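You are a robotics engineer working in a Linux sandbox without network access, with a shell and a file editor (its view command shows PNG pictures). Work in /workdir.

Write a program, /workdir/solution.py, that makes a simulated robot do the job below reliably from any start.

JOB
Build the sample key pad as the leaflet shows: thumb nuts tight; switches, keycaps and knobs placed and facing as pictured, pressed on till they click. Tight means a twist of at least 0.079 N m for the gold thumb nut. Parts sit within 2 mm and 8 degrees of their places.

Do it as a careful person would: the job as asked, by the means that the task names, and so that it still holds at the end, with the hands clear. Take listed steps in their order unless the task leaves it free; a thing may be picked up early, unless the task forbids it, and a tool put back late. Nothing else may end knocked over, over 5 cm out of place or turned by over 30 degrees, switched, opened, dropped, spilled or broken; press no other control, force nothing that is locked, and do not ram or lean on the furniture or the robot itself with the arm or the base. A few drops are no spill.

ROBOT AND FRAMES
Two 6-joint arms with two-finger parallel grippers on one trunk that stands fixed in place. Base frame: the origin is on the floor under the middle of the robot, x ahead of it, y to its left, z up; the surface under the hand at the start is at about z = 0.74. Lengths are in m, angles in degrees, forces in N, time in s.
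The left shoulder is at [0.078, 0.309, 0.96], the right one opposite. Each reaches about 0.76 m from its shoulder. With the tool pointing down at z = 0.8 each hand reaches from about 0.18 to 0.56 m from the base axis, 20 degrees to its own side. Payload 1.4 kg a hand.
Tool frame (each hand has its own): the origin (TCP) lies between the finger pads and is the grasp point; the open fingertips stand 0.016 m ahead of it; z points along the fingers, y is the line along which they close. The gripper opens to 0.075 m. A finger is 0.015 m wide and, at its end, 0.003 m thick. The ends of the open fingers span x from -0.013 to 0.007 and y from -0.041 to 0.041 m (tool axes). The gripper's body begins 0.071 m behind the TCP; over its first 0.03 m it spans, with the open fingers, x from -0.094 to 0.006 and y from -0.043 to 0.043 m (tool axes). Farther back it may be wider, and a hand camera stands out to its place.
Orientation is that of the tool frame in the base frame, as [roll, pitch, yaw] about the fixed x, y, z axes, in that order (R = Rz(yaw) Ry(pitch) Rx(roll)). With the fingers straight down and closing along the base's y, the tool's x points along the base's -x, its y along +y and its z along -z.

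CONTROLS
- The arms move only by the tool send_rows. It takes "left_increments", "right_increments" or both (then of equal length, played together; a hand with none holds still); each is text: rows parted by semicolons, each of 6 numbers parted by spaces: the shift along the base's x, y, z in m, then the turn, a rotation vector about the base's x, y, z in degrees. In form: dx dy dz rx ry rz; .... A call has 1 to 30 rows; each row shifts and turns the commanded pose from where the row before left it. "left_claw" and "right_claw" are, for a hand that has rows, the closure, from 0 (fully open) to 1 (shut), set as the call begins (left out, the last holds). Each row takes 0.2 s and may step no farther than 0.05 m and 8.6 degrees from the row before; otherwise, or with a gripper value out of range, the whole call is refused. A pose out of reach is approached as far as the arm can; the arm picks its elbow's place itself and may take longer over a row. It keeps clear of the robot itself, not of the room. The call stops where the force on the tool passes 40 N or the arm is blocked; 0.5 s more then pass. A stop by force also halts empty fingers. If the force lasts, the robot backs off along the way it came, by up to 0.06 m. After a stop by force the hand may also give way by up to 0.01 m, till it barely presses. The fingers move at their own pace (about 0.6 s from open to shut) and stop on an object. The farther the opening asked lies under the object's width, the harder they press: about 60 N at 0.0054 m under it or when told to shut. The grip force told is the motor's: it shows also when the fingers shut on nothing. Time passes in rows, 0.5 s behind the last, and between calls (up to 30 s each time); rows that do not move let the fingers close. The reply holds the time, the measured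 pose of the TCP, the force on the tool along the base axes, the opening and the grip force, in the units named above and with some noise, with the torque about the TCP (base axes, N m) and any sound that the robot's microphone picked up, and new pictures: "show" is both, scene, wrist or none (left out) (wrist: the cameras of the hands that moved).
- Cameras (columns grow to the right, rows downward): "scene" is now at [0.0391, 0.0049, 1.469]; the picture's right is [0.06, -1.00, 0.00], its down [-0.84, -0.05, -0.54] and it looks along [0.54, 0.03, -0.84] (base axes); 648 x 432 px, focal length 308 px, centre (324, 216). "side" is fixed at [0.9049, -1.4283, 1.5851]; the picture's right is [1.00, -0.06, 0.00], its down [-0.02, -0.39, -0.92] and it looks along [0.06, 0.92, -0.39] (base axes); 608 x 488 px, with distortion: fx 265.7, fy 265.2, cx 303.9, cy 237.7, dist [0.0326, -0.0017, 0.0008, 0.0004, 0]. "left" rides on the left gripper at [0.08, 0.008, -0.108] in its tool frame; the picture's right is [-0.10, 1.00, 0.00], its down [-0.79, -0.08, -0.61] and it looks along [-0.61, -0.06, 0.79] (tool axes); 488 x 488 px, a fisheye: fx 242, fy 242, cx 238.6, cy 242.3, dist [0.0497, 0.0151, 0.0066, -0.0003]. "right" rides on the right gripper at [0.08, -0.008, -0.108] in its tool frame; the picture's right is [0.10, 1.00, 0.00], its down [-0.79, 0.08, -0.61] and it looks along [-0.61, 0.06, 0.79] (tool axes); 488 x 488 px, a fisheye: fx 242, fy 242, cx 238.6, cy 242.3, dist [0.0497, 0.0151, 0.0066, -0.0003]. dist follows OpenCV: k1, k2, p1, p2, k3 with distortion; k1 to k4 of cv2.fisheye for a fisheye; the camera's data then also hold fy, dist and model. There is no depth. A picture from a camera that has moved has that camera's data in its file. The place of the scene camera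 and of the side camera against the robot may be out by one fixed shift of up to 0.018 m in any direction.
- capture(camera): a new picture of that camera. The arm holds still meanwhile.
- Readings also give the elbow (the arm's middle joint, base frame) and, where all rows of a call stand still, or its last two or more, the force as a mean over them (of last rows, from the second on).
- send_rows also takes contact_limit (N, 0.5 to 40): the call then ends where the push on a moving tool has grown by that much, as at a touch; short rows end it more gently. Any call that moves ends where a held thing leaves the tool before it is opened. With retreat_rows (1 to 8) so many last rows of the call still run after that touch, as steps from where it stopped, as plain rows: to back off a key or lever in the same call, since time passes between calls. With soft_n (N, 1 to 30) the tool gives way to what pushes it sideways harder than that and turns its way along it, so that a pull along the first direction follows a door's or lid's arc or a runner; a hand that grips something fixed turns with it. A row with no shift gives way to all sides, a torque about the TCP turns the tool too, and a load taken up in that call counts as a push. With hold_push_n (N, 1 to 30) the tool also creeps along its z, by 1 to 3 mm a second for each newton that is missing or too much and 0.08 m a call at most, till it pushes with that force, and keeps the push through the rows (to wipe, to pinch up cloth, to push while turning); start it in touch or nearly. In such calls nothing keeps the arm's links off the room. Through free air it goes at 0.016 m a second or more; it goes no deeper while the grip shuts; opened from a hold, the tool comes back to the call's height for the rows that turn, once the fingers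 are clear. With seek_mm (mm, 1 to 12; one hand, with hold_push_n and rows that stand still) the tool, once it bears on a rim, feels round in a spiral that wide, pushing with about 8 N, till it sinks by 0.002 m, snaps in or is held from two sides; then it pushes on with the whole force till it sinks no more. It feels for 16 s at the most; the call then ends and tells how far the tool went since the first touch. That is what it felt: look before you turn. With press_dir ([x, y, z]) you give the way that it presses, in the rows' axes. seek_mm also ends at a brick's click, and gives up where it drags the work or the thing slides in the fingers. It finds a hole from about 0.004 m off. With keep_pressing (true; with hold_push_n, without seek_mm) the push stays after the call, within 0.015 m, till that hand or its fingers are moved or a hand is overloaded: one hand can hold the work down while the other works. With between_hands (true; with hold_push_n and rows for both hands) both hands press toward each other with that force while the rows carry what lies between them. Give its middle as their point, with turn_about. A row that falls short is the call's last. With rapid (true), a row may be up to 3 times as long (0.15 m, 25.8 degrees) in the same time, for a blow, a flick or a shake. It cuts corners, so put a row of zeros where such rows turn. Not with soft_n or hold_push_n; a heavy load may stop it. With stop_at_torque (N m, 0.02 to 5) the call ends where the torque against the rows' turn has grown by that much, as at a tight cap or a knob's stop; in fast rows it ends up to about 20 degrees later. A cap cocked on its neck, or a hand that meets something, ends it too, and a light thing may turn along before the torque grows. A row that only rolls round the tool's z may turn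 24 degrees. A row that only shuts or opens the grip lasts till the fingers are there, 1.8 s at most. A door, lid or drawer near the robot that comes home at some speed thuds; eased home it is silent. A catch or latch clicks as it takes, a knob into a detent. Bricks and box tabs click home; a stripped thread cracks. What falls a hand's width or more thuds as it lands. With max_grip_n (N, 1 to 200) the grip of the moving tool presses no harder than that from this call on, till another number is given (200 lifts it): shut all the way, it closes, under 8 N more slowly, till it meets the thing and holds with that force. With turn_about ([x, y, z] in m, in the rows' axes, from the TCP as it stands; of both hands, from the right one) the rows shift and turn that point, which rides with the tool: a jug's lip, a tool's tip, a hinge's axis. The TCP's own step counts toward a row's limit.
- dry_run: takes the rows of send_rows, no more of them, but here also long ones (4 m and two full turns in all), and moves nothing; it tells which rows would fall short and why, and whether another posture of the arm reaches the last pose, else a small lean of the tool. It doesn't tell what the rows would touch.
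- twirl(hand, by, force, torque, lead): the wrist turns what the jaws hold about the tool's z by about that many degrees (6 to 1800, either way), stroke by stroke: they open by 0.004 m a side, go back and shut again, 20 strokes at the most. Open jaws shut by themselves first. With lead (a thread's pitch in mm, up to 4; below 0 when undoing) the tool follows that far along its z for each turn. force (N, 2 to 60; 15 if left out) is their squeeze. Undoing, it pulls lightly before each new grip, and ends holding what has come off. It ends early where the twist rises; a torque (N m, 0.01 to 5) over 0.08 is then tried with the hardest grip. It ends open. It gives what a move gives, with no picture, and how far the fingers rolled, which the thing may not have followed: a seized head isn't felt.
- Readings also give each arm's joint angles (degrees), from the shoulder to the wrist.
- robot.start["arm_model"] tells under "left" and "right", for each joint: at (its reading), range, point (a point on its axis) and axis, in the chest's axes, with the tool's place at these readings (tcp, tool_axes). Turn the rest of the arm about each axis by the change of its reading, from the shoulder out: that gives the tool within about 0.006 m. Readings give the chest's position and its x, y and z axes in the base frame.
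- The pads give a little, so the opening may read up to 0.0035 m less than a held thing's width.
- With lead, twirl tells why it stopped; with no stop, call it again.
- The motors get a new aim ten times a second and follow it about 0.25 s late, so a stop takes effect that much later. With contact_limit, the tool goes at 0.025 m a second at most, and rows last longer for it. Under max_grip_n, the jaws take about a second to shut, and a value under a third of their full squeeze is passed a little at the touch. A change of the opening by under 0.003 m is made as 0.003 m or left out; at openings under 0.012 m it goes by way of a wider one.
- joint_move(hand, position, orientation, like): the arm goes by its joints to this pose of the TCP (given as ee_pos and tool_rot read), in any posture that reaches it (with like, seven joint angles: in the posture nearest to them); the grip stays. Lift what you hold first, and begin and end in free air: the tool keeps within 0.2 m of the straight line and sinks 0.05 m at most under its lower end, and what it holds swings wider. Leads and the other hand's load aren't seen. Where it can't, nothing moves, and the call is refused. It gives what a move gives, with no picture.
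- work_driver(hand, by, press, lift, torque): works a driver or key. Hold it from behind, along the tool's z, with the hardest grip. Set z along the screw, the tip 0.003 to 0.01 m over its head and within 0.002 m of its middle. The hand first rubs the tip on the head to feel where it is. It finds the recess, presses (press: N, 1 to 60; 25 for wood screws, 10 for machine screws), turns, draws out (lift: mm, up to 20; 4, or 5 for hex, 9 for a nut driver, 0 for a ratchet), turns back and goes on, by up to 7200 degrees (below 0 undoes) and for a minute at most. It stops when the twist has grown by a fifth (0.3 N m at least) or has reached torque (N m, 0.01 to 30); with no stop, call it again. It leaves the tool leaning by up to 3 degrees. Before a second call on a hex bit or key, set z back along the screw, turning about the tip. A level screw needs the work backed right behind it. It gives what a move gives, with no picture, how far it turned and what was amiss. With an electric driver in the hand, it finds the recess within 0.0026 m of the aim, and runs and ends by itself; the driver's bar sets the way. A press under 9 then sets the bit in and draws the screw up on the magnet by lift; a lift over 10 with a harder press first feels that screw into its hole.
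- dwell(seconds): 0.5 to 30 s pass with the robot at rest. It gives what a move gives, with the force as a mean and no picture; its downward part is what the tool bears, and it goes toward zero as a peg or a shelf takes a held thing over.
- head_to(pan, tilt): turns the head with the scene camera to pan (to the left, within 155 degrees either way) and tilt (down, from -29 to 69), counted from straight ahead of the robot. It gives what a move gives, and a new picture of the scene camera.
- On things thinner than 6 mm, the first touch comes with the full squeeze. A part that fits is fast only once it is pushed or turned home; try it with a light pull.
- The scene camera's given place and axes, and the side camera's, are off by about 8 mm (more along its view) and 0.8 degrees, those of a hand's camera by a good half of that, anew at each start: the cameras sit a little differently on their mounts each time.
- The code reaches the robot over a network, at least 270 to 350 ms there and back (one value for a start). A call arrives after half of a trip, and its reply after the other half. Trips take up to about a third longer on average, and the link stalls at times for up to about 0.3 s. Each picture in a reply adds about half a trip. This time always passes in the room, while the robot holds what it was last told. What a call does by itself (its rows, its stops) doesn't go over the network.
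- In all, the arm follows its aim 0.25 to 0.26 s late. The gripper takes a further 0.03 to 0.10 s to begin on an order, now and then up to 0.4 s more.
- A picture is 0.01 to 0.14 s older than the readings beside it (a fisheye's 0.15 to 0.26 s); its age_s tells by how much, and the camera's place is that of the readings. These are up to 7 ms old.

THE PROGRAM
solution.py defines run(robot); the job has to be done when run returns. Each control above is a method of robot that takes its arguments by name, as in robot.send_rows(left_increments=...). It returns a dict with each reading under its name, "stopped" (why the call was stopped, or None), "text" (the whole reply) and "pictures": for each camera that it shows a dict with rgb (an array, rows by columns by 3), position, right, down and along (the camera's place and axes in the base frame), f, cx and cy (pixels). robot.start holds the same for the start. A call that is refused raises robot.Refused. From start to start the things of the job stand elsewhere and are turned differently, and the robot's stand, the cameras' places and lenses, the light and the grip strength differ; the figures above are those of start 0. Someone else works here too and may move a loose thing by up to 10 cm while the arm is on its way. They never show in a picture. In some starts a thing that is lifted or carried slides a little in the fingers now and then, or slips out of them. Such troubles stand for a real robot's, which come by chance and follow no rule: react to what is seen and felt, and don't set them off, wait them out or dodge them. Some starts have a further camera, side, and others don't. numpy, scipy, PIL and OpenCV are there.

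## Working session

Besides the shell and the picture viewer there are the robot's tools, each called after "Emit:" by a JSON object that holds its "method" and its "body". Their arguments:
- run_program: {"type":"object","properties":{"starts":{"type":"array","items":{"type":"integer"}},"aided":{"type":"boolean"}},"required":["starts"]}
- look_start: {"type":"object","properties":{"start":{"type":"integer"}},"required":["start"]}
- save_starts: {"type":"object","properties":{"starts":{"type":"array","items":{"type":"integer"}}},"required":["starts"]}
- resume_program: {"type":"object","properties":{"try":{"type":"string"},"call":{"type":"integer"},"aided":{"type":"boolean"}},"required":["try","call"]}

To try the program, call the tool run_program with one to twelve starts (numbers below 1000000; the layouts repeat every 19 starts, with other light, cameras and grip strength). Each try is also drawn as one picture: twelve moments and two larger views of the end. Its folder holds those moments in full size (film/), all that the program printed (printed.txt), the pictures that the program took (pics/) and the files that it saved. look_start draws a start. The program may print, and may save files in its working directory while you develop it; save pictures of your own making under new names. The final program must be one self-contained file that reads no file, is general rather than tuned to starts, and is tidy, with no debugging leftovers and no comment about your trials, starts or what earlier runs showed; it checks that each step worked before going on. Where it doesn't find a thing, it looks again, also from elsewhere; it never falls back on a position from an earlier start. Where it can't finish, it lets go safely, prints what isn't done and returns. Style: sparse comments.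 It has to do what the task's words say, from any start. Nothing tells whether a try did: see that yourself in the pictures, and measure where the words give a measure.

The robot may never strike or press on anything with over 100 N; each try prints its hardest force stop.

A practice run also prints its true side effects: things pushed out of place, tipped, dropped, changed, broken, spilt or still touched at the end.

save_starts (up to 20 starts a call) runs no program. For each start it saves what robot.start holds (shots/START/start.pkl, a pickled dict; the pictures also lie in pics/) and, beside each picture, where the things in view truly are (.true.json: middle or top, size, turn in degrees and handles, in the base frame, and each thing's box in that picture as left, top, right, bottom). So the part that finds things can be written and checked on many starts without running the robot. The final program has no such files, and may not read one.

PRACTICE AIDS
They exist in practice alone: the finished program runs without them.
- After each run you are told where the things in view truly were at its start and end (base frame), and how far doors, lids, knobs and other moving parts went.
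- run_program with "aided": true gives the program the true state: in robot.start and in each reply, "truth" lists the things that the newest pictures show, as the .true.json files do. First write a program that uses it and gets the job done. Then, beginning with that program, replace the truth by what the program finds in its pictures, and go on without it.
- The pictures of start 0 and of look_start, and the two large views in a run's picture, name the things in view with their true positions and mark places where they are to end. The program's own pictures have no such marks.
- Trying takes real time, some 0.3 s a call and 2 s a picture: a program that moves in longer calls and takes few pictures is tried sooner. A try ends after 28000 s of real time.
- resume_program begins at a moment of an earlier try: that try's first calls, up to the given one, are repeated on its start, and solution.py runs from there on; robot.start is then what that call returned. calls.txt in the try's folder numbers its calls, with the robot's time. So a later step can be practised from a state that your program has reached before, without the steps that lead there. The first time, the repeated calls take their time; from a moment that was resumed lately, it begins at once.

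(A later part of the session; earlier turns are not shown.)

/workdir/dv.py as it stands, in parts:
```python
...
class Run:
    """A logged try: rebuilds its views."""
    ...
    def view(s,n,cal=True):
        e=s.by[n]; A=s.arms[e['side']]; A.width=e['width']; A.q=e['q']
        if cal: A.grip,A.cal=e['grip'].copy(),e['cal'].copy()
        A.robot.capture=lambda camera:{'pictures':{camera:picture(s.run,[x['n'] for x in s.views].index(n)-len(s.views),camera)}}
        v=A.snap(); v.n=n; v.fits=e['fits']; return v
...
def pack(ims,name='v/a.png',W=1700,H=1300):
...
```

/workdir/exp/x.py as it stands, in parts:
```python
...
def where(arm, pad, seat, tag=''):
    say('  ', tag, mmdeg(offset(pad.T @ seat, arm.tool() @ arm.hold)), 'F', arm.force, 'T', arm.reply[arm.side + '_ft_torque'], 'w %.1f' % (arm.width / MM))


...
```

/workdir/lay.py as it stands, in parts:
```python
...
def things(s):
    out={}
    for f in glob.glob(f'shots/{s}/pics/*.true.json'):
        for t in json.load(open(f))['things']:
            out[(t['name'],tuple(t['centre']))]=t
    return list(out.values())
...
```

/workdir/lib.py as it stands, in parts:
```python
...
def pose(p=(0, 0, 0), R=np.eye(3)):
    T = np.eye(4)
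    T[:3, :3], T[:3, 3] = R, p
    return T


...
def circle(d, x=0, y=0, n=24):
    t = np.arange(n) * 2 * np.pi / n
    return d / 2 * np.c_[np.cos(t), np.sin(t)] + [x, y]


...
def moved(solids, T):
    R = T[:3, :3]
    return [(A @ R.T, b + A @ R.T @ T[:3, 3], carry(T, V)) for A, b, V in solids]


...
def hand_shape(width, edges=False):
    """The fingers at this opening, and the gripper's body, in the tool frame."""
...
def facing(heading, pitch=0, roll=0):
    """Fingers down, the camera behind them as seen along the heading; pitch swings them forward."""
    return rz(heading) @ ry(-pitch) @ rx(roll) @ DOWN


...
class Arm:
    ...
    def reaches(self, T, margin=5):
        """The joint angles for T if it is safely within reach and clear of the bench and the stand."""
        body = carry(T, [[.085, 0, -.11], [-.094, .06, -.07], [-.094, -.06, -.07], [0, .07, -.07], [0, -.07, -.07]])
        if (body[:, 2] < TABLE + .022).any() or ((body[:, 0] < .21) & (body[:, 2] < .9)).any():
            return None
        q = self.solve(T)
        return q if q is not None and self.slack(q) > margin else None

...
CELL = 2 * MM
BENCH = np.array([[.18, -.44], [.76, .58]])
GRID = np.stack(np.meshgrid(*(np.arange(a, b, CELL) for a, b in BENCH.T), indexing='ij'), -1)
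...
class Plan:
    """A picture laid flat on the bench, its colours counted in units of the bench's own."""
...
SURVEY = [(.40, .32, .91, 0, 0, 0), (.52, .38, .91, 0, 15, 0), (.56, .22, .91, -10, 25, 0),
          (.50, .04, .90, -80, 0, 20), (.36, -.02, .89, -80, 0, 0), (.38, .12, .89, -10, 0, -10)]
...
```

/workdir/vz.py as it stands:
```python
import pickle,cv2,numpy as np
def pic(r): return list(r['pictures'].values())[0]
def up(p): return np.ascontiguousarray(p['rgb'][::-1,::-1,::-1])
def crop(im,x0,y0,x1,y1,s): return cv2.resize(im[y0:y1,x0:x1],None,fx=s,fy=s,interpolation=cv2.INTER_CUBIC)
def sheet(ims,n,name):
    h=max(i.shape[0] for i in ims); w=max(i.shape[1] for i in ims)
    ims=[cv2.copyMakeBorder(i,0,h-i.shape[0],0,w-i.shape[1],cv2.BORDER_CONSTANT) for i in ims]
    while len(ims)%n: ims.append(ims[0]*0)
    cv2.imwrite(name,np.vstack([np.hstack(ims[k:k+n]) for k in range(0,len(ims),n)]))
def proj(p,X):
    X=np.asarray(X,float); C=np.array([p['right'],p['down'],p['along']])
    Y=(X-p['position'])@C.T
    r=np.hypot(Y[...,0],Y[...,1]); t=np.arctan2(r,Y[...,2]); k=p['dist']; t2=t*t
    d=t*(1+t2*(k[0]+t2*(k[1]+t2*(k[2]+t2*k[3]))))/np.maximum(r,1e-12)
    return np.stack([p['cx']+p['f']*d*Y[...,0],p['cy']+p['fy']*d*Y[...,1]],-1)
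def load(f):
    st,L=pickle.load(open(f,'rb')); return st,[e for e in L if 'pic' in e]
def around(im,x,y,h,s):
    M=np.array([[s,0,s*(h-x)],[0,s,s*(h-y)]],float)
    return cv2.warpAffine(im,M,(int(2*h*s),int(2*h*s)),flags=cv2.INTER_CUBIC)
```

```bash
cd /workdir; cat src/e_world.py src/f_plan.py src/g_bench.py; cat dev.py build.sh lib.sh dv.py lay.py
```

```text
# ---------------------------------------------------------------- calibration

FLAT = spread(1000, .1, 1000, height=.1)
LOOSE = spread(1000, 1000)
PICTURE_SLOP = spread(.5, .1)


class Landmark:
    """A thing at rest: its pose, and what is known of that without looking."""

    def __init__(self, T, sigma):
        self.T, self.prior, self.sigma = T, T.copy(), sigma


def lever_arms(T, pivots, axes):
    """How a thing at T seems to move, in its own axes, when the camera turns about each axis."""
    return -np.vstack([(np.cross(axes, T[:3, 3] - pivots) @ T[:3, :3]).T, (axes @ T[:3, :3]).T])


class Calibration:
    """Fits both arms' joint errors and camera mounts, and the landmarks, to all sightings."""

    def __init__(self, arms):
        self.arms, self.sightings = arms, []

    def add(self, view, mark, fit):
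        eye = inv(fit.T)
        J = np.c_[np.eye(6)[:, :3], lever_arms(np.eye(4), np.tile(eye[:3, 3], (3, 1)), np.eye(3))]
        slop = (J * PICTURE_SLOP ** 2) @ J.T + np.diag(spread(.2, .3, .1) ** 2)
        weight = fit.info @ np.linalg.inv(np.eye(6) + slop @ fit.info)
        self.sightings.append((view.arm, view.q, view.arm.levers(view.q), mark, fit.T, weight))

    def solve(self, rounds=2, scale=12):
        marks = list({id(s[3]): s[3] for s in self.sightings}.values())
        slot = {id(m): 30 + 6 * k + np.arange(6) for k, m in enumerate(marks)}
        slot.update({id(a): 15 * k + np.arange(15) for k, a in enumerate(self.arms)})
        for _ in range(rounds):
            sigma = np.concatenate([CAL_SIGMA] * 2 + [m.sigma for m in marks])
            H = np.diag(1 / sigma ** 2)
            g = -np.concatenate([a.cal for a in self.arms] + [offset(m.prior, m.T) for m in marks]) / sigma ** 2
            self.misfit = []
            for arm, q, levers, mark, seen, weight in self.sightings:
                flange, pivots, axes = arm.chain(arm.bent(q, levers))
                eye = nudge(flange @ arm.mount, arm.cal[9:])
                by_joint = lever_arms(mark.T, pivots, axes)
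                J = np.c_[by_joint, by_joint[:, 1:4] * levers,
                          np.vstack([-mark.T[:3, :3].T @ eye[:3, :3], np.zeros((3, 3))]),
                          lever_arms(mark.T, np.tile(eye[:3, 3], (3, 1)), eye[:3, :3].T), np.eye(6)]
                error = offset(mark.T, eye @ seen)
                self.misfit.append(error @ weight @ error)
                W = weight / (1 + self.misfit[-1] / scale)
                i = np.r_[slot[id(arm)], slot[id(mark)]]
                H[np.ix_(i, i)] += J.T @ W @ J
                g[i] += J.T @ W @ error
            step = np.linalg.solve(H, g)
            for arm in self.arms:
                arm.cal += step[slot[id(arm)]]
            for mark in marks:
                mark.T = nudge(mark.T, step[slot[id(mark)]])


# ---------------------------------------------------------------- the bench from above

CELL = 2 * MM
BENCH = np.array([[.18, -.44], [.76, .58]])
GRID = np.stack(np.meshgrid(*(np.arange(a, b, CELL) for a, b in BENCH.T), indexing='ij'), -1)
LENGTHS = dict(base=(190, 50, 9), board=(186, 44, 2), plate=(188, 46, 4))


def disc(radius):
    n = 2 * int(round(radius / CELL)) + 1
    return cv2.getStructuringElement(cv2.MORPH_ELLIPSE, (n, n))


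def hand_mask(view):
    """The pixels that the hand itself covers."""
    mask = np.zeros(view.rgb.shape[:2], np.uint8)
    for _, _, V in view.hand:
        a, b = np.triu_indices(len(V), 1)
        P = (V[a] + np.linspace(0, 1, 9)[:, None, None] * (V[b] - V[a])).reshape(-1, 3)
        P = P[unit(P)[:, 2] > .3]
        cv2.fillConvexPoly(mask, cv2.convexHull(view.project(P).round().astype(np.int32)), 1)
    return cv2.dilate(mask, np.ones((9, 9), np.uint8))


class Plan:
    """A picture laid flat on the bench, its colours counted in units of the bench's own."""

    def __init__(self, view, height=5 * MM):
        self.view, self.eye, self.level = view, view.arm.camera(view.q), TABLE + height
        X = carry(inv(self.eye), np.dstack([GRID, np.full(GRID.shape[:2], self.level)]))
        uv = view.project(X)
        self.range = np.linalg.norm(X, axis=2)
        self.slant = self.range / (self.eye[2, 3] - self.level)
        self.seen = view.inside(uv) & (view.sample(hand_mask(view), uv, cv2.INTER_NEAREST) == 0) & (self.slant < 1.9)
        rgb = view.sample(view.rgb, uv) + 4
        self.bench = np.median(rgb[self.seen], 0)
        self.colour = rgb / self.bench

    def patches(self, kind):
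        """The cells of each patch that has the colour of this long part."""
        r, g, b = self.colour.transpose(2, 0, 1)
        mask = dict(base=(r > 1.6 * g) & (r > 2.2 * b) & (r > .6), board=(b > 1.2 * g) & (b > 1.22 * r),
                    plate=(g < .62) & (r < 1.5 * b) & (b < 1.5 * r) & (b > .9 * g))[kind]
        mask = cv2.morphologyEx((mask & self.seen).astype(np.uint8), cv2.MORPH_CLOSE, disc(8 * MM))
        mask = cv2.morphologyEx(mask, cv2.MORPH_OPEN, disc(12 * MM))
        count, labels = cv2.connectedComponents(mask | cv2.dilate(mask, disc(16 * MM)) & ~self.seen)
        return [GRID[(labels == k) & (mask > 0)].astype(np.float32) for k in range(1, count)]

    def long_parts(self, kind):
        """Rough poses in the camera's frame of the patches that also have its size."""
        length, width, top = np.array(LENGTHS[kind]) * MM
        for cells in self.patches(kind):
            centre, size, angle = cv2.minAreaRect(cells)
            scale = length / (max(size) + CELL)
            if .8 < scale < 1.2 and .7 < min(size) * scale / width < 1.4:
                middle = self.eye[:3, 3] + scale * (np.r_[centre, self.level] - self.eye[:3, 3])
                for half in (0, 180):
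                    yield inv(self.eye) @ pose(middle - top * UP, rz(angle + half + 90 * (size[1] > size[0])))


# ---------------------------------------------------------------- finding things

SURVEY = [(.40, .32, .91, 0, 0, 0), (.52, .38, .91, 0, 15, 0), (.56, .22, .91, -10, 25, 0),
          (.50, .04, .90, -80, 0, 20), (.36, -.02, .89, -80, 0, 0), (.38, .12, .89, -10, 0, -10)]
GOOD = .62


def upright(T, z=TABLE):
    return pose([T[0, 3], T[1, 3], z], rz(yaw_of(T)))


def colours(view, T, points):
    """The picture's colours at points of a thing (mm), where the hand does not hide them."""
    X = carry(T, np.asarray(points, float) * MM)
    uv = view.project(X)
    shown = view.inside(uv) & ~hidden(view.hand, X, MM)
    return view.sample(view.rgb, uv[:, None])[:, 0], shown


def label_side(view, T):
    """Above zero if the base's white label shows where this pose has it, below if it shows opposite."""
    spots = np.array([[x, -22, DECK] for x in range(-72, -25, 4)])
    (a, seen_a), (b, seen_b) = (colours(view, T, spots * [s, s, 1]) for s in (1, -1))
    white = [np.median(c[s, 2] / (c[s, 0] + 1)) > .6 if s.sum() > 2 else None for c, s in ((a, seen_a), (b, seen_b))]
    return sum(sign * (2 * w - 1) for sign, w in zip((1, -1), white) if w is not None)


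class Thing:
    def __init__(self, name, kind):
        self.name, self.kind, self.shape, self.mark = name, kind, SHAPES[kind], None

    @property
    def T(self):
        return self.mark.T

    def rests(self, T, sigma=LOOSE):
        self.mark = Landmark(T, sigma)


class Bench:
    """What is known of the bench, and the looking that tells it."""

    def __init__(self, robot):
        self.robot, self.arms = robot, [Arm(robot, 'left'), Arm(robot, 'right')]
        self.calibration = Calibration(self.arms)
        self.base, self.board, self.plate = self.long = [Thing(k, k) for k in ('base', 'board', 'plate')]

    def use(self, arm):
        self.arms[arm is self.arms[0]].park()
        return arm

    def tour(self, arm):
        views = []
        for x, y, z, heading, pitch, roll in SURVEY:
            T = pose([x, y * arm.sign, z], facing(heading * arm.sign, pitch, roll * arm.sign))
            if arm.reaches(T) is not None:
                self.use(arm).travel(T, step=.045)
                views.append(arm.snap())
        return views

    def spot_long(self, view, thing):
        """The best fit of a long part anywhere in the picture, or None."""
        poses = [T for T in Plan(view).long_parts(thing.kind) if thing is not self.base or label_side(view, T) >= 0]
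        fits = [view.locate(thing.shape, T, spread(4, 5, 3), view.hand) for T in poses]
        fits = [f for f in fits if f.quality > GOOD and (thing is not self.base or label_side(view, f.T) > 0)]
        return max(fits, key=lambda f: f.quality, default=None)

    def look(self, arm, point, swing=0, lean=0, height=.23):
        """A picture of the point, or None if the arm has no such view of it."""
        T = arm.viewpoint(point, swing, lean, height)
        if T is not None:
            self.use(arm).travel(T, step=.045)
            return arm.snap()
        return None

    def hunt(self, thing, views):
        """Look more closely at the patches of a long part's colour till it is found. Returns the new pictures."""
        arm, extra, tried = views[0].arm, [], []
        patches = [c for v in views for c in Plan(v).patches(thing.kind) if 250 < len(c) < 3500]
        for cells in sorted(patches, key=lambda c: abs(len(c) - 2100)):
            point = np.r_[cells.mean(0), TABLE]
            if sum(np.linalg.norm(point - p) < .06 for p in tried) < 2 and len(tried) < 8:
                tried.append(point)
                view = self.look(arm, point, (0, -60)[len(tried) % 2], height=.26)
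                extra += [view] if view else []
                if view and self.spot_long(view, thing):
                    break
        return extra

    def calibrate(self, views, things):
        """Find the long parts in the pictures and fit the arms' errors to them."""
        seen = set()
        for thing in things:
            fits = [(v, self.spot_long(v, thing)) for v in views]
            for view, fit in sorted((p for p in fits if p[1]), key=lambda p: -p[1].quality):
                T = view.arm.camera(view.q) @ fit.T
                if thing.mark is None:
                    thing.rests(*((upright(T), FLAT) if thing is self.base else (T, LOOSE)))
                d = offset(thing.T, T)
                if np.linalg.norm(d[:3]) < .08 and np.linalg.norm(d[3:]) < .4:
                    self.calibration.add(view, thing.mark, fit)
                    seen.add((view, thing))
        self.calibration.solve(3, 1e4)
        for sigma in (spread(4, 1.5), spread(2, .7)):
            for view in views:
                for thing in things:
                    if thing.mark and (view, thing) not in seen:
                        fit = view.locate(thing.shape, inv(view.arm.camera(view.q)) @ thing.T, sigma, view.hand)
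                        if fit.quality > GOOD and fit.count > 100:
                            self.calibration.add(view, thing.mark, fit)
                            seen.add((view, thing))
            self.calibration.solve(3)

    def get_bearings(self):
        """Find the three long parts, and calibrate the left arm on them."""
        arm = self.arms[0]
        views = self.tour(arm)
        arm.find_fingers(views)
        for thing in self.long:
            if not any(self.spot_long(v, thing) for v in views):
                views += self.hunt(thing, views)
        self.calibrate(views, self.long)
        missing = [t.name for t in self.long if t.mark is None]
        if missing:
            raise Stuck('cannot find the ' + ' or the '.join(missing))
        close = [self.look(arm, thing.T[:3, 3], swing, lean, .19) for thing, swing, lean in (
            (self.plate, -80, 0), (self.plate, 30, 25), (self.board, 60, 0), (self.board, -50, 20),
            (self.base, 70, 15), (self.base, 0, -10), (self.base, -70, 0))]
        close = [v for v in close if v]
        self.calibrate(close, self.long)
        arm.find_fingers(views + close)
        return views + close


# ================================================================ DEV ONLY
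import pickle, os, time, traceback
np.set_printoptions(precision=2, suppress=True, linewidth=170)


class Rec:
    def __init__(self, robot):
        self.robot, self.start, self.Refused, self.n, self.log, self.truth = robot, robot.start, robot.Refused, 0, [], robot.start.get('truth')
        self.t = 0

    def __getattr__(self, name):
        if name.startswith('__'):

        def call(**kw):
            self.n += 1
            r = getattr(self.robot, name)(**kw)
            self.t = r.get('time_s', self.t)
            if r.get('truth'):
                self.truth = r['truth']
            self.log.append((self.n, name, kw, {k: v for k, v in r.items() if k != 'pictures'}))
            extra = [l for l in r.get('text', '').split('\n') if l and not l.startswith(('stops so far', 'left_', 'right_', 'time_s', 'chest', 'head pan', 'left joints', 'right joints'))]
            if extra and name != 'capture':
                say('   >>', name, ' | '.join(extra)[:300])
            return r
        return call


REC = None
VIEWS = []


def say(*a):
    with open('dev.txt', 'a') as f:
        print('[%d %.0fs]' % (REC.n, REC.t), *a, file=f)


_snap = Arm.snap


def snap(self):
    v = _snap(self)
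    v.n, v.fits = REC.n, []
    VIEWS.append(dict(n=REC.n, side=self.side, q=v.q, width=self.width, grip=self.grip.copy(), cal=self.cal.copy(), fits=v.fits))
    return v


Arm.snap = snap
_locate = View.locate


def locate(self, shape, T, sigma, blockers, *a, **k):
    f = _locate(self, shape, T, sigma, blockers, *a, **k)
    name = next((n for n, s in SHAPES.items() if s is shape), None)
    if name and hasattr(self, 'fits'):
        self.fits.append((name, T, f.T, f.quality, f.count))
    return f


View.locate = locate


_send = Arm.send
SENT = []


def send(self, commands, *a, **k):
    text = _send(self, commands, *a, **k)
    r = self.reply
    SENT.append((REC.n, self.side, self.command.copy(), self.q.copy(), np.r_[r[self.side + '_ft_force'], r[self.side + '_ft_torque']]))
    return text


Arm.send = send


class Pk(pickle.Pickler):
    def persistent_id(self, o):
        if o is REC:
            return 'robot'
        for n, s in SHAPES.items():
            if o is s:
                return 'shape:' + n
        if isinstance(o, type) and globals().get(o.__name__) is o:
            return 'class:' + o.__name__


class Un(pickle.Unpickler):
    def persistent_load(self, k):
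        return REC if k == 'robot' else SHAPES[k[6:]] if k.startswith('shape:') else globals()[k[6:]]


def checkpoint(job, name):
    with open('ck_%s.pkl' % name, 'wb') as f:
        Pk(f).dump((REC.n, job))
    say('checkpoint', name)


def restore(path):
    REC.n, job = Un(open(path, 'rb')).load()
    return job


def dev_run(robot, main):
    global REC
    REC = Rec(robot)
    t0 = time.time()
    try:
        main(REC)
    except BaseException:
        say(traceback.format_exc())
        print(traceback.format_exc()[-600:])
    finally:
        print('calls', REC.n, 'pictures', len(VIEWS), 'sim', REC.t, 'real', round(time.time() - t0))
        start = {k: v for k, v in robot.start.items()}
        pickle.dump((start, REC.log, VIEWS), open('log.pkl', 'wb'))
        pickle.dump(SENT, open('sent.pkl', 'wb'))
#!/bin/sh
# build.sh [experiment.py]: with an experiment -> dev build, without -> the final file
sh lib.sh
if [ -n "$1" ]; then cat lib.py dev.py "$1" > solution.py; else cat lib.py src/z_run.py > solution.py; fi
python3 -m py_compile solution.py
cat src/[a-y]_*.py > lib.py
from lib import *
from vz import sheet,load,pickle,around,up
np.set_printoptions(precision=2,suppress=True,linewidth=170)
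def draw(v,sh,T,bl=(),s=4,pad=12,more=(),box=None):
    i=v.visible(sh,T,list(bl)); uv=v.project(carry(T,sh.points[i]))
    if not len(uv): uv=v.project(carry(T,sh.points))
    lo=np.floor(uv.min(0)-pad); hi=uv.max(0)+pad
    if box is not None: lo,hi=np.array(box[:2],float),np.array(box[2:],float)
    M=np.array([[s,0,-s*lo[0]],[0,s,-s*lo[1]]],float)
    im=cv2.warpAffine((255*(v.rgb[:,:,::-1]*v.gain/255).clip(0,1)**.8).astype(np.uint8),M,tuple(((hi-lo)*s).astype(int)),flags=cv2.INTER_CUBIC)
    for pts,col in [(uv,(0,255,255))]+[(v.project(carry(T2,s2.points[v.visible(s2,T2,list(b2))])),(255,0,255)) for s2,T2,b2 in more]:
        for u in ((pts-lo)*s).round().astype(int): cv2.rectangle(im,tuple(u),tuple(u+(s>3)),col,-1)
    return np.ascontiguousarray(im[::-1,::-1])
class Fake:
    def __init__(s,st): s.start=st
def mkview(arm,e):
    arm.read(e['r']); arm.robot.capture=lambda camera:{'pictures':{camera:e['pic']}}
    return arm.snap()
import json,os
def picture(run,k,side):
    fs=sorted({int(f.split('_')[0]) for f in os.listdir(f'runs/{run}/pics')}); fs=[f for f in fs if f>0]; n=fs[k]
    p=json.load(open(f'runs/{run}/pics/{n:03d}_{side}.json')); p['rgb']=cv2.imread(f'runs/{run}/pics/{n:03d}_{side}.png')[:,:,::-1].copy(); return p
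class Run:
    """A logged try: rebuilds its views."""
    def __init__(s,run):
        s.run=run; s.start,s.log,s.views=pickle.load(open(f'runs/{run}/log.pkl','rb'))
        if 'arm_model' not in s.start or len(s.start['pictures'])<3:
            import glob
            for f in sorted(glob.glob('runs/*_'+run.split('_')[1]+'/log.pkl'))[::-1]:
                st=pickle.load(open(f,'rb'))[0]
                if 'arm_model' in st and len(st['pictures'])>=3: s.start=st; break
        s.arms={k:Arm(Fake(s.start),k) for k in ('left','right')}; s.by={e['n']:e for e in s.views}
    def view(s,n,cal=True):
        e=s.by[n]; A=s.arms[e['side']]; A.width=e['width']; A.q=e['q']
        if cal: A.grip,A.cal=e['grip'].copy(),e['cal'].copy()
        A.robot.capture=lambda camera:{'pictures':{camera:picture(s.run,[x['n'] for x in s.views].index(n)-len(s.views),camera)}}
        v=A.snap(); v.n=n; v.fits=e['fits']; return v
    def show(s,n,scale=3,box=None,names=None,pad=25):
        v=s.view(n); F=[f for f in v.fits if names is None or f[0] in names]
        if not F: return draw(v,SHAPES['nut'],pose([0,0,9]),s=scale if box else 1,box=box or (0,0,488,400))
        if box is None:
            uv=np.vstack([v.project(carry(f[2],SHAPES[f[0]].points)) for f in F]); box=np.r_[uv.min(0)-pad,uv.max(0)+pad].clip(0,488)
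        im=draw(v,SHAPES[F[0][0]],F[0][2],v.hand,s=scale,box=box,more=[(SHAPES[f[0]],f[2],v.hand) for f in F[1:]])
        cv2.putText(im,f"{n} "+' '.join('%s %.2f'%(f[0],f[3]) for f in F),(3,14),0,.45,(255,255,255),1); return im
if 'pad' not in SHAPES: SHAPES['pad']=Shape().add(SHAPES['base']).add(SHAPES['board'], pose([0, 0, RAILS * MM])).add(SHAPES['plate'], pose([0, 0, (RAILS + BOARD_THICK) * MM]))
def pack(ims,name='v/a.png',W=1700,H=1300):
    out=np.zeros((H,W,3),np.uint8); x=y=h=0; w=0
    for im in ims:
        im=im[:H,:W]
        if x+im.shape[1]>W: x=0;y+=h;h=0
        if y+im.shape[0]>H: break
        out[y:y+im.shape[0],x:x+im.shape[1]]=im; x+=im.shape[1]; h=max(h,im.shape[0]); w=max(w,x)
    cv2.imwrite(name,out[:y+h,:w])
import json,glob,numpy as np
def things(s):
    out={}
    for f in glob.glob(f'shots/{s}/pics/*.true.json'):
        for t in json.load(open(f))['things']:
            out[(t['name'],tuple(t['centre']))]=t
    return list(out.values())
if __name__=='__main__':
  ab={'key pad base':'BA','key pad board':'BO','switch plate':'PL','gold thumb nut':'n','plain silver knob':'k'}
  for s in range(19):
    T=things(s); o=[]
    for t in T:
        n=t['name']
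        if 'battery' in n: continue
        a=ab.get(n) or (('s' if 'switch' in n else 'c')+n[:2] if 'key' in n else n)
        c=t['centre']
        o.append(f"{a}({c[0]*100:.0f},{c[1]*100:.0f}"+(f",{t['yaw']:.0f}°" if a.isupper() else '')+(f",t{t['tilt']}" if t['tilt']>3 else '')+')')
    print(s,len(o),' '.join(sorted(o)))
```

```bash
cd /workdir; cat exp/h1.py exp/h2.py exp/e1.py exp/e2.py exp/survey.py; python3 lay.py; ls runs
```

```text
def grasp(tip, heading, pitch=0, roll=0):
    R = facing(heading, pitch, roll)
    return pose(np.array(tip) * MM - R @ TIP, R)


def see(view, thing, sigma=spread(2, 1), more=()):
    eye = view.arm.camera(view.q)
    fit = view.locate(thing.shape, inv(eye) @ thing.T, sigma, view.hand + list(more))
    say('see', thing.name, 'q %.2f n %d' % (fit.quality, fit.count), 'moved', mmdeg(offset(thing.T, eye @ fit.T)))
    if fit.quality > .45:
        thing.rests(eye @ fit.T)
    return fit


def mmdeg(d):
    return np.r_[d[:3] / MM, np.degrees(d[3:])]


def see_held(view, sigma=spread(1.5, 2)):
    arm = view.arm
    fit = view.locate(arm.held.shape, arm.grip @ arm.hold, sigma, view.hand)
    new = inv(arm.grip) @ fit.T
    say('held', arm.held.name, 'q %.2f n %d' % (fit.quality, fit.count), 'moved', mmdeg(offset(arm.hold, new)))
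    if fit.quality > .35:
        arm.hold = new
    return moved(arm.held.shape.solids, arm.grip @ arm.hold)


def choose(arm, thing, Gs, goal):
    best = []
    for cost, G in Gs:
        qs = [arm.reaches(S) for T in (thing.T, goal) for S in (T @ G, lifted(T @ G, .03))]
        if all(q is not None for q in qs):
            best.append((cost - .2 * min(15, min(arm.slack(q) for q in qs)), G))
    say('grasps', len(best))
    return min(best, key=lambda b: b[0])[1]


def pick(arm, thing, G, opening, force=200):
    arm.travel(lifted(thing.T @ G, .03), claw=opening)
    see(arm.snap(), thing, spread(3, 1.5))
    T = thing.T @ G
    arm.go(lifted(T, .012))
    arm.settle(lifted(T, .012), 1.5, 3)
    arm.go(T, step=.004)
    if abs(arm.miss(T, [TIP])[0, 2]) > MM:
        arm.go(lifted(T, .005), lifted(T, arm.miss(T, [TIP])[0, 2] / 2), step=.004)
    say('at grasp', arm.miss(T, [TIP]) / MM, arm.force)
    arm.held, arm.hold = thing, inv(arm.tool()) @ thing.T
    arm.jaws(0, force)
    say('gripped', arm.width, arm.reply[arm.side + '_grip_force'], arm.miss(T, [TIP]) / MM, arm.force)
    arm.go(lifted(T, .03), step=.01)
    see_held(arm.snap(), spread(2, 3))



def run(robot):
    dev_run(robot, main)


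def small(B, name, kind, near=None):
    import json, glob
    things = [t for f in glob.glob('/workdir/shots/0/pics/*.true.json') for t in json.load(open(f))['things'] if t['name'] == name]
    t = min(things, key=lambda t: 0 if near is None else np.linalg.norm(np.array(t['centre'][:2]) - near))
    thing = Thing(name, kind)
    thing.rests(pose([t['centre'][0] + .014, t['centre'][1] + .003, TABLE], rz(t['yaw'])))
    return thing


def pick_small(arm, thing, G, opening):
    arm.travel(lifted(thing.T @ G, .025), claw=opening)
    see(arm.snap(), thing, spread(6, .3, 5, 1))
    T = thing.T @ G
    arm.go(lifted(T, .012))
    see(arm.snap(), thing, spread(1.5, .3, 3, .7))
    T = thing.T @ G
    arm.go(T, step=.004)
    say('at grasp', arm.miss(T, [TIP]) / MM, arm.force)
    arm.snap()
    arm.jaws(0)
    say('gripped', arm.width, arm.reply[arm.side + '_grip_force'], arm.miss(T, [TIP]) / MM, arm.force)
    arm.held, arm.hold = thing, inv(arm.tool()) @ thing.T
    arm.hold[1, 3] = 0
    say('hold', mmdeg(offset(inv(G), arm.hold)))
    see_held(arm.snap(), spread(1.5, 1, 3, .5))
    arm.go(lifted(T, .03), step=.01)
    see_held(arm.snap(), spread(1, 1, 2, .5))
    say('hold', mmdeg(offset(inv(G), arm.hold)))



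PAD = Shape().add(SHAPES['base']).add(SHAPES['board'], pose([0, 0, RAILS * MM])).add(SHAPES['plate'], pose([0, 0, (RAILS + BOARD_THICK) * MM]))
SHAPES['pad'] = PAD


def truth(name, near=None):
    ts = [t for t in REC.truth or [] if t['name'] == name]
    return [(t['centre'], t['yaw'], t['tilt']) for t in ts]


def pad_of(B):
    pad = Thing('pad', 'pad')
    pad.rests(B.plate.T @ pose([0, 0, -(RAILS + BOARD_THICK) * MM]))
    return pad


def both(arm, pad, seat, held_sigma=spread(.5, 1, 2, .3)):
    v = arm.snap()
    solids = see_held(v, held_sigma)
    see(v, pad, spread(2, .5, 1), solids)
    rel = offset(pad.T @ seat, arm.tool() @ arm.hold)
    say('   part off seat', mmdeg(rel))
    return rel


def where(arm, pad, seat, tag=''):
    say('  ', tag, mmdeg(offset(pad.T @ seat, arm.tool() @ arm.hold)), 'F', arm.force, 'T', arm.reply[arm.side + '_ft_torque'], 'w %.1f' % (arm.width / MM))


def level(T):
    """The nearest pose of a part that stands upright."""
    return pose(T[:3, 3], rz(yaw_of(T)))


def resync(arm, T):
    q = arm.solve(T)
    N = arm.chain(q)[0]
    r = arm.robot.joint_move(hand=arm.side, position=N[:3, 3].round(4).tolist(),
                             orientation=Rotation.from_matrix(N[:3, :3]).as_euler('xyz', degrees=True).round(2).tolist(),
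                             like=np.degrees(np.insert(q, 2, 0)).round(1).tolist())
    arm.read(r)
    arm.believe(q)
    say('resync', np.degrees(q - arm.q))


STIFF = np.array([80., 80, 80, 10, 10, 10])


def jac(arm, p):
    _, pivots, axes = arm.chain(arm.bent(arm.q))
    return np.vstack([np.cross(axes, p - pivots).T, axes.T])


def drop(arm, depth, force=2):
    lever = jac(arm, carry(arm.tool(), TIP))[2, 1]
    goal = arm.command.copy()
    goal[1] = arm.q[1] + LAG[1] - depth / lever - force * lever / STIFF[1]
    arm.send([arm.command + s * (goal - arm.command) for s in (.33, .67, 1, 1)])


def press(arm, force, point, T=None):
    q = arm.q if T is None else arm.solve(T)
    dq = jac(arm, carry(arm.tool(), point))[2] * -force / STIFF
    goal = q + dq + LAG * np.array([0, 1, 1, 0, 0, 0]) * np.sign(dq)
    return arm.send([arm.command + s * (goal - arm.command) for s in (.25, .5, .75, 1, 1, 1)])


def pick2(arm, thing, G, opening):
    arm.travel(lifted(thing.T @ G, .025), claw=opening)
    see(arm.snap(), thing, spread(6, .3, 5, 1))
    T = thing.T @ G
    for k in range(4):
        arm.go(lifted(T, .012), T, step=.004)
        if k == 0:
            see(arm.snap(), thing, spread(1.5, .3, 3, .7))
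            T = thing.T @ G
        m = arm.miss(T, [TIP])[0] / MM
        say('at grasp', m, arm.force)
        if abs(m[2]) < .9 and np.hypot(*m[:2]) < 2.5:
            break
    arm.jaws(0)
    say('gripped', arm.width, arm.reply[arm.side + '_grip_force'], arm.miss(T, [TIP]) / MM, arm.force)
    arm.held, arm.hold = thing, inv(arm.tool()) @ thing.T
    arm.hold[1, 3] = 0
    say('hold', mmdeg(offset(inv(G), arm.hold)))
    arm.go(lifted(T, .03), step=.01)
    see_held(arm.snap(), spread(1.5, 1, 3, .4))
    say('hold', mmdeg(offset(inv(G), arm.hold)))


def trial(arm, pad, seat, rim, n, forces, name, radius=1.):
    rng = np.random.default_rng(1)
    def goal(dx=0, dy=0, dz=0):
        return pad.T @ seat @ pose(np.array([dx, dy, dz]) * MM) @ inv(arm.hold)
    def off():
        return mmdeg(offset(pad.T @ seat, arm.tool() @ arm.hold))
    arm.travel(goal(dz=rim + 10), height=.82)
    both(arm, pad, seat)
    arm.go(goal(dz=rim + 3), step=.004)
    both(arm, pad, seat)
    for k in range(n):
        dx, dy = rng.normal(size=2) * radius
        arm.go(goal(dx, dy, rim + 9), goal(dx, dy, rim + 1.5), step=.003)
        a = off()
        drop(arm, 4 * MM)
        b = off()
        say('peck', a[[0, 1, 2, 5]], b[[0, 1, 2, 5]], 'F %.1f' % arm.force[2])
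        if k == n // 2:
            both(arm, pad, seat)
    for k in range(12 if forces else 0):
        arm.go(goal(0, 0, rim + 9), goal(0, 0, rim + 1.5), step=.003)
        a = off()
        drop(arm, 4 * MM)
        b = off()
        say('last', a[[0, 1, 2, 5]], b[[0, 1, 2, 5]], 'F %.1f' % arm.force[2])
        if b[2] < rim - 2:
            break
    both(arm, pad, seat)
    for f in forces:
        text = press(arm, f, arm.hold[:3, 3])
        where(arm, pad, seat, 'push %s' % f)
        if 'heard' in text:
            break
    press(arm, 1, arm.hold[:3, 3])
    both(arm, pad, seat)
    say(truth(name), truth('switch plate'))


def let_go(arm, opening):
    arm.jaws(opening)
    arm.held = None
    arm.go(lifted(arm.tool(), .03), step=.008)


def spin(arm, axis, start, a0, a1, push, z, step=8., wait=0, **options):
    """Turn the tool, which stood at start, about the upright through axis."""
    n = int(abs(a1 - a0) / step) + 1
    way, loads = [arm.q], []
    for a in np.linspace(a0, a1, n + 1)[1:]:
        T = pose(axis + z * UP) @ pose(R=rz(a)) @ pose(-axis) @ start
        q = arm.solve(T, way[-1])
        _, pivots, axes = arm.chain(arm.bent(q))
        way.append(q)
        loads.append(np.cross(axes, axis - pivots)[:, 2] * -push / STIFF)
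    commands = [c + l for c, l in zip(arm.lead(way[1:]), loads)]
    return arm.send([arm.q] * wait + commands, **options)


def main(robot):
    B, pad, seat, start, axis, z = restore('/workdir/runs/025_start0/ck_nut.pkl')
    arm = B.arms[1]
    def log(tag):
        p = (arm.tool() @ arm.hold)[:3, 3] - axis
        t = [t for t in REC.truth if t['name'] == 'gold thumb nut' and t['centre'][2] > .76]
        say(tag, p / MM, 'h %.1f' % yaw_of(arm.tool()), 'F', arm.force, 'T', arm.reply['right_ft_torque'], 'lag6 %.2f' % np.degrees(arm.command - arm.q)[5], 'w %.1f g %.0f' % (arm.width / MM, arm.reply['right_grip_force']), t[0]['yaw'], truth('key pad base')[0][1])
    spin(arm, axis, start, 25, -60, 0, z, 20, 0, rapid=True)
    arm.send([arm.q] * 3, claw=0, max_grip_n=200)
    log('grip')
    a = -60
    for b in (-61, -62, -63, -65, -67, -70, -74, -78, -84, -90, -88, -86, -84, -80, -74, -66, -56, -40, -60, -75, -80, -85, -90):
        spin(arm, axis, start, a, b, 0, z, 3)
        a = b
        if b % 2 == 0:
            arm.snap()
        log(b)
    arm.jaws(.026)


def main(robot):
    B = Bench(robot)
    rng = np.random.default_rng(0)
    for arm in B.arms:
        B.use(arm)
        arm.travel(pose([.32, .05 * arm.sign, .85], facing(-90 * arm.sign)))
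        for rep in range(6):
            T = pose([.32, (.05 - .02 * rep) * arm.sign, .84], facing(-90 * arm.sign))
            arm.go(lifted(T, .03), T, step=.01)
            m0 = arm.miss(T, [TIP]) / MM
            n = REC.n
            ok = arm.settle(T, .3, .7, 1, tries=12)
            say(m0, ok, REC.n - n, arm.miss(T, [TIP]) / MM, ''.join(''.join('123456'[j] if abs(d) > .3 else '' for j, d in enumerate(m)) + ' ' for m in MOV))
            MOV.clear()
            q = arm.q.copy()
            arm.send([q + np.radians([0, x, 0, 0, 0, 0]) for x in (.4, .6, .8, 1, 1.2, 1.2)])
            say('    J2 only', np.degrees(arm.q - q))
            MOV.clear()


MOV = []
_send = Arm.send


def send(self, commands, *a, **k):
    if len(commands) == 7:
        MOV.append(np.degrees(commands[-1] - commands[0]))
    return _send(self, commands, *a, **k)


Arm.send = send


def run(robot):
    dev_run(robot, main)


SURVEY = [(.36, .30, .90, 0, 0, 0), (.52, .42, .90, 10, 15, 0), (.54, .30, .89, -85, 0, 0), (.60, .24, .89, -10, 35, 0),
          (.53, .06, .89, -90, 0, 20), (.36, -.02, .88, -90, 0, 0), (.40, .14, .88, 30, -10, 0), (.33, .16, .88, -30, 0, -15)]


def main(robot):
    arms = [Arm(robot, s) for s in ('left', 'right')]
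    for arm, other in (arms, arms[::-1]):
        other.park()
        for x, y, z, h, p, r in SURVEY:
            T = pose([x, y * arm.sign, z], facing(h * arm.sign, p, r * arm.sign))
            if arm.reaches(T) is None:
                say('unreachable', x, y)
                continue
            arm.travel(T, step=.045)
            say('miss', arm.miss(T, [TIP]) / MM, np.degrees(arm.command - arm.q))
            arm.snap()


def run(robot):
    dev_run(robot, main)
0 15 BA(45,1,-9°) BO(42,30,-115°) PL(58,29,-89°) cgr(48,-27) cgr(52,19) cor(61,10) cwh(67,6) k(40,-22) k(54,-17) n(42,-16) n(60,-20) sbl(35,-21) sbr(58,-6) sre(69,-26) sye(68,-15)
1 15 BA(38,7,-3°) BO(40,40,88°,t7) PL(49,35,-92°) cgr(36,-1) cgr(40,25) cor(38,20) cwh(27,-20) k(34,-20) k(53,-2) n(50,21) n(56,-9) sbl(53,13) sbr(57,10) sre(58,-19) sye(44,18)
2 14 BA(49,4,-95°) BO(36,6,120°,t15) PL(53,25,-93°) cgr(32,-12) cgr(41,3) cor(57,8) cwh(38,9) k(23,-8) n(46,17) n(55,2) sbl(25,-14) sbr(28,-23) sre(56,-14) sye(57,-24)
3 15 BA(48,13,-82°) BO(35,29,-68°) PL(52,35,-92°) cgr(28,0) cgr(30,10) cor(54,0) cwh(33,15) k(57,-11) k(62,9) n(40,11) n(57,-5) sbl(60,4) sbr(30,-6) sre(26,-15) sye(40,-22)
4 15 BA(48,14,-90°) BO(39,34,26°) PL(53,36,-90°) cgr(36,4) cgr(62,-15) cor(62,-5) cwh(34,12) k(49,-14) k(60,17) n(34,16) n(60,-18) sbl(41,-1) sbr(39,17) sre(51,-1) sye(53,23)
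5 13 BA(55,-2,-175°) BO(35,-2,-46°) PL(49,25,-72°) cgr(29,-6) cwh(48,-33) k(56,-35) k(61,-14) n(49,-9) n(54,-14) red thumb nut(44,-77) sbl(52,4) sbr(49,-28) small backup supply(44,-74)
6 15 BA(34,10,-76°) BO(36,28,-179°) PL(52,27,-89°) cgr(43,7) cgr(44,-6) cor(56,-32) cwh(56,1) k(34,-15) k(50,-12) n(45,11) n(60,1) sbl(51,-3) sbr(53,12) sre(53,-16) sye(39,-3)
7 15 BA(52,12,-2°) BO(34,19,95°) PL(52,26,-93°) cgr(37,-14) cgr(55,-26) cor(56,1) cwh(40,1) k(44,-3) k(53,-16) n(58,-23) n(65,-3) sbl(66,-25) sbr(62,6) sre(28,3) sye(70,-27)
8 15 BA(44,22,152°) BO(41,47,90°,t29) PL(52,46,-106°) cgr(36,6) cgr(58,25) cor(48,7) cwh(48,-10) k(59,31) k(62,9) n(31,15) n(34,-7) sbl(56,-14) sbr(43,33) sre(54,12) sye(38,-6,t145)
9 15 BA(53,8,-90°) BO(37,18,-179°) PL(57,31,-89°) cgr(35,9) cgr(54,-17) cor(59,0) cwh(60,-27) k(43,13) k(56,-8) n(39,-4) n(45,8) sbl(60,-4) sbr(39,2) sre(45,3) sye(42,-8)
10 15 BA(56,15,52°) BO(39,43,103°,t4) PL(50,38,-97°,t5) cgr(31,-6) cgr(52,-2) cor(45,-22) cwh(56,3) k(43,12) k(50,-10) n(31,6) n(44,22) sbl(59,-1) sbr(50,-17) sre(62,-1) sye(43,17)
11 16 BA(31,17,-176°) BO(40,36,-112°,t6) PL(54,37,-91°) cgr(42,8) cgr(49,9) cor(57,-10) cwh(55,-19) k(34,-21) k(51,-2) leaflet(75,21) n(30,-14) n(30,-9) sbl(60,18) sbr(36,-5) sre(60,7) sye(46,17)
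12 15 BA(38,6,46°) BO(39,29,-90°,t5) PL(50,26,-97°,t16) cgr(27,-26) cgr(60,-20) cor(37,-10) cwh(29,-12) k(48,-6) k(52,-24) n(60,16) n(62,-24) red thumb nut(44,-77) sbl(35,-25) sre(54,6) sye(57,-31)
13 15 BA(40,14,-177°) BO(41,39,-139°,t9) PL(53,31,-90°) cgr(50,-10) cgr(63,-15) cor(56,-9) cwh(56,-23) k(46,-26) k(60,0) n(49,-5) n(53,10) sbl(39,-27) sbr(48,7) sre(62,10) sye(51,-15)
14 15 BA(59,21,99°) BO(34,28,92°) PL(49,44,-89°) cgr(30,0) cgr(50,8) cor(50,31) cwh(43,20) k(50,28) k(57,-6) n(52,-8) n(53,18) sbl(31,16) sbr(38,-1) sre(58,6) sye(42,30)
15 15 BA(48,4,-90°) BO(35,5,-86°) PL(50,27,-89°,t17) cgr(43,-3) cgr(63,-0) cor(42,9) cwh(59,4) k(50,-23) k(55,-14) n(25,-21) n(60,8) sbl(47,-16,t75) sbr(29,6) sre(57,-35) sye(60,-23)
16 15 BA(32,3,-74°) BO(38,38,36°,t6) PL(53,36,-90°) cgr(44,-21) cgr(58,-0) cor(61,17) cwh(71,-6) k(44,8) k(53,19) n(47,16) n(54,15) sbl(51,-17) sbr(56,-9) sre(48,4) sye(33,23)
17 15 BA(41,17,77°) BO(66,36,-82°) PL(56,30,-89°,t22) cgr(37,-8) cgr(68,-26) cor(50,-1) cwh(31,0) k(54,-32) k(63,5) n(37,2) n(62,14) sbl(33,9) sbr(54,9) sre(48,10) sye(58,8)
18 14 BA(30,24,-46°) BO(34,4,-152°) PL(49,27,-86°,t5) cgr(55,-30) cor(37,-23) cwh(58,-17) k(29,-22) k(37,-12) n(29,-7) n(49,8) sbl(54,-22) sbr(63,-16) sre(50,-2) sye(46,-6)
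002_start0
003_start0
003_start7
004_start18
004_start9
005_start3
006_start3
007_start18
008_start0
008_start15
008_start2
008_start8
009_start0
010_start0
011_start0
012_start0
013_start0
014_start0
015_start0
016_start0
017_start0
018_start0
019_start0
020_start0
021_start0
022_start0
023_start0
024_start0
025_start0
026_start0
```

View /workdir/start0/pics/000_scene.png

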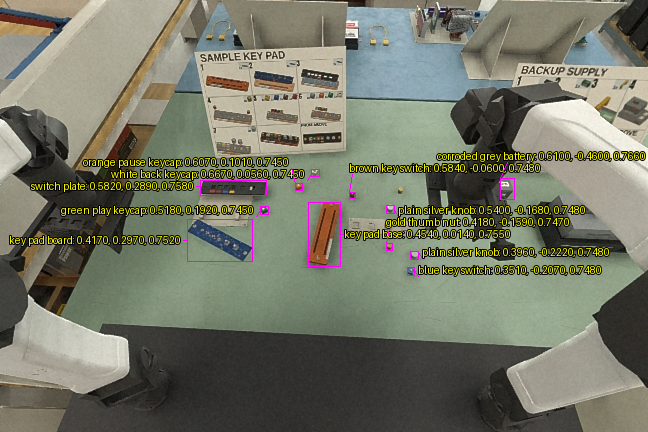

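```bash
cd /workdir; export OMP_NUM_THREADS=1 OPENBLAS_NUM_THREADS=1; ls runs/013_start0 runs/013_start0/pics | head -60; cat runs/013_start0/dev.txt | head -30; cat shots/0/pics/000_scene.true.json | head -c 2500; ls runs/008_start8/pics
```

```text
runs/013_start0:
calls.txt
ck_board.pkl
ck_hover.pkl
dev.txt
film
film.png
log.pkl
pics
printed.txt
solution.py

runs/013_start0/pics:
000_left.json
000_left.png
000_right.json
000_right.png
000_scene.json
000_scene.png
000_side.json
000_side.png
003_left.json
003_left.png
006_left.json
006_left.png
008_left.json
008_left.png
011_left.json
011_left.png
013_left.json
013_left.png
016_left.json
016_left.png
019_left.json
019_left.png
022_left.json
022_left.png
024_left.json
024_left.png
027_left.json
027_left.png
029_left.json
029_left.png
032_left.json
032_left.png
035_left.json
035_left.png
038_left.json
038_left.png
049_left.json
049_left.png
055_left.json
055_left.png
058_left.json
058_left.png
061_left.json
061_left.png
063_left.json
063_left.png
066_left.json
[27 57s] grasps 2
[29 64s] see base q 0.82 n 774 moved [ 1.02  1.74 -0.04 -0.32  0.21  0.22]
[35 76s] at grasp [[-2.52  1.94 -2.06]] [-0.2 -0.4  1.5]
[36 78s] gripped 0.0488 59.4 [[-1.75  1.45 -0.69]] [-1.2  0.8  0.8]
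[38 79s] held base q 0.79 n 655 moved [ 0.69 -1.52  1.48 -0.5  -1.15 -0.13]
[40 88s] down [[ 4.8  -5.28 -0.83]] [-1.6  0.4  4.6]
[43 91s] see base q 0.82 n 773 moved [-5.23 -5.24  1.42 -0.33  0.22  0.01]
[55 112s] res [-1.02  0.56  0.72  0.24  0.3   0.43]
[55 112s] res [ 0.56 -0.94  1.62 -0.75  0.18 -0.14]
[55 112s] res [-0.61 -0.36  2.28 -0.04 -0.83 -0.05]
[55 112s] res [ 0.01 -0.49  1.    0.15  0.09 -0.06]
[55 112s] res [-1.29  0.54  1.59 -0.84  0.02  0.17]
[55 112s] res [ 0.18 -1.01  1.61 -0.72  0.41 -0.1 ]
[55 112s] res [-0.6   0.7  -0.26  0.28  0.24  0.4 ]
[55 112s] res [ 0.85 -0.6   0.51 -0.55  0.07 -0.17]
[55 112s] res [-0.41 -0.14  1.02  0.11 -0.86 -0.08]
[55 112s] res [ 0.5  -0.19  0.12  0.29  0.   -0.08]
[55 112s] res [-1.07  0.85  0.44 -0.64 -0.08  0.14]
[55 112s] res [ 0.59 -0.64  0.56 -0.52  0.28 -0.13]
[55 112s] grasps 1
[57 117s] see board q 0.75 n 591 moved [-0.48 -0.05  0.65  0.11 -0.06  0.04]
[59 121s] at grasp [[ 0.55  0.01 -0.5 ]] [ 0.7 -0.1  0.3]
[60 122s] gripped 0.011 59.8 [[ 1.31 -0.41  0.43]] [-0.8 -1.3  0.8]
[62 124s] held board q 0.73 n 559 moved [ 0.12  1.04  0.84 -0.06  0.03 -0.41]
[63 129s] checkpoint hover
[64 129s] held board q 0.76 n 559 moved [-0.03  0.09 -0.12 -0.35 -0.15 -0.03]
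[69 141s] (0, 0) True [ 0.48 -0.25 16.04  0.48 -0.36 15.36] [-0.8 -0.9 -0.1]
[70 143s]       12 [-0.96 -0.65 11.21 -0.96 -0.52 10.91] [ 0.8 -0.7 -0.3]
[71 145s]       7 [-0.55 -0.86  6.26 -0.55 -1.03  5.72] [0.1 0.6 0. ]
[73 146s] held board q 0.75 n 560 moved [-0.01 -0.02 -0.01  0.02 -0.05 -0.02]
{"time_s": 0.0, "things": [{"name": "key pad base", "centre": [0.454, 0.014, 0.755], "size": [0.189, 0.049, 0.03], "yaw": -9.0, "tilt": 0, "foot_top_z": [0.74, 0.77], "box": [308, 202, 340, 266]}, {"name": "key pad board", "centre": [0.417, 0.297, 0.752], "size": [0.186, 0.044, 0.02], "yaw": -115.0, "tilt": 2, "foot_top_z": [0.74, 0.765], "box": [187, 219, 252, 261]}, {"name": "switch plate", "centre": [0.582, 0.289, 0.758], "size": [0.188, 0.046, 0.005], "yaw": -89.0, "tilt": 0, "foot_top_z": [0.756, 0.761], "box": [200, 180, 266, 195]}, {"name": "gold thumb nut", "centre": [0.418, -0.159, 0.747], "size": [0.014, 0.014, 0.015], "yaw": 106.0, "tilt": 0, "foot_top_z": [0.74, 0.755], "box": [386, 243, 392, 250]}, {"name": "plain silver knob", "centre": [0.54, -0.168, 0.748], "size": [0.018, 0.018, 0.016], "yaw": -33.0, "tilt": 0, "foot_top_z": [0.74, 0.756], "box": [386, 205, 394, 213]}, {"name": "gold thumb nut", "centre": [0.605, -0.203, 0.747], "size": [0.014, 0.014, 0.015], "yaw": -24.0, "tilt": 0, "foot_top_z": [0.74, 0.755]}, {"name": "plain silver knob", "centre": [0.396, -0.222, 0.748], "size": [0.018, 0.018, 0.016], "yaw": -45.0, "tilt": 0, "foot_top_z": [0.74, 0.756], "box": [410, 251, 418, 259]}, {"name": "red key switch", "centre": [0.69, -0.264, 0.748], "size": [0.016, 0.016, 0.015], "yaw": -80.0, "tilt": 0, "foot_top_z": [0.74, 0.755]}, {"name": "brown key switch", "centre": [0.584, -0.06, 0.748], "size": [0.016, 0.016, 0.015], "yaw": 172.0, "tilt": 0, "foot_top_z":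 [0.74, 0.755], "box": [349, 192, 355, 198]}, {"name": "blue key switch", "centre": [0.351, -0.207, 0.748], "size": [0.016, 0.016, 0.015], "yaw": 69.0, "tilt": 0, "foot_top_z": [0.74, 0.755], "box": [407, 267, 414, 275]}, {"name": "yellow key switch", "centre": [0.682, -0.153, 0.748], "size": [0.016, 0.016, 0.015], "yaw": 113.0, "tilt": 0, "foot_top_z": [0.74, 0.755]}, {"name": "white back keycap", "centre": [0.667, 0.056, 0.745], "size": [0.018, 0.018, 0.01], "yaw": 68.0, "tilt": 0, "foot_top_z": [0.74, 0.75], "box": [311, 169, 319, 176]}, {"name": "green play keycap", "centre": [0.518, 0.192, 0.745], "size": [0.018, 0.018, 0.01], "yaw": -55.0, "tilt": 0, "foot_top_z": [0.74, 0.75], "box": [260, 206, 268, 214]}, {"name": "orange pause keycap", "centre": [0.607, 0.101, 0.745], "size": [0.018, 0.018, 0.01], "yaw": -157.0, "tilt": 0, "foot_top_z": [0.74, 0.75], "box": [295, 183, 302, 190]}, {"name": "grey skip keycap", "centre": [0.485, -0.274, 0.745], "size": [0.018, 0.018, 0.01], "ya000_left.json
000_left.png
000_right.json
000_right.png
000_scene.json
000_scene.png
000_side.json
000_side.png
003_left.json
003_left.png
006_left.json
006_left.png
009_left.json
009_left.png
011_left.json
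011_left.png
014_left.json
014_left.png
016_left.json
016_left.png
019_left.json
019_left.png
021_left.json
021_left.png
025_right.json
025_right.png
027_right.json
027_right.png
030_right.json
030_right.png
032_right.json
032_right.png
035_right.json
035_right.png
037_right.json
037_right.png
040_right.json
040_right.png
042_right.json
042_right.png
```

```bash
cd /workdir; export OMP_NUM_THREADS=1 OPENBLAS_NUM_THREADS=1
cat > t1.py <<'E'
from dv import *
R=Run('013_start0')
out=np.zeros(GRID.shape[:2]+(2,))+9
cnt=np.zeros(GRID.shape[:2])
v0=R.view(3)
S2=[(.40, .24, .91, 0, 0, 0), (.52, .30, .91, 0, 15, 0), (.56, .14, .91, -10, 25, 0),
          (.50, .04, .90, -80, 0, 20), (.36, -.02, .89, -80, 0, 0), (.33, .14, .89, -10, -10, -10)]
for k,(side,S) in enumerate((('left',SURVEY),('right',S2))):
    A=R.arms[side]; A.cal[:]=0
    for x,y,z,h,p,r in S:
        T=pose([x,y*A.sign,z],facing(h*A.sign,p,r*A.sign)); q=A.reaches(T)
        if q is None: print('no',side,x,y); continue
        v0.arm,v0.q=A,q; v0.hand=moved(hand_shape(.075).solids,A.grip)
        P=Plan(v0); out[...,k]=np.minimum(out[...,k],np.where(P.seen,P.range,9)); cnt+=P.seen&(P.range<.38)
ims=[cv2.applyColorMap((((a-.2)/.25).clip(0,1)*255).astype(np.uint8),cv2.COLORMAP_JET)[::-1,::-1].copy() for a in (out[...,0],out[...,1],out.min(2),.2+cnt*.05)]
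import lay
for im in ims:
  for s in range(19):
    for t in lay.things(s):
        if t['size'][0]<.02: 
            c=((np.array(t['centre'][:2])-BENCH[0])/CELL).astype(int); cv2.circle(im,(int(GRID.shape[1]-1-c[1]),int(GRID.shape[0]-1-c[0])),1,(255,255,255),-1)
pack(ims,W=1100)
E
python3 t1.py
```

```text
(no output)
```

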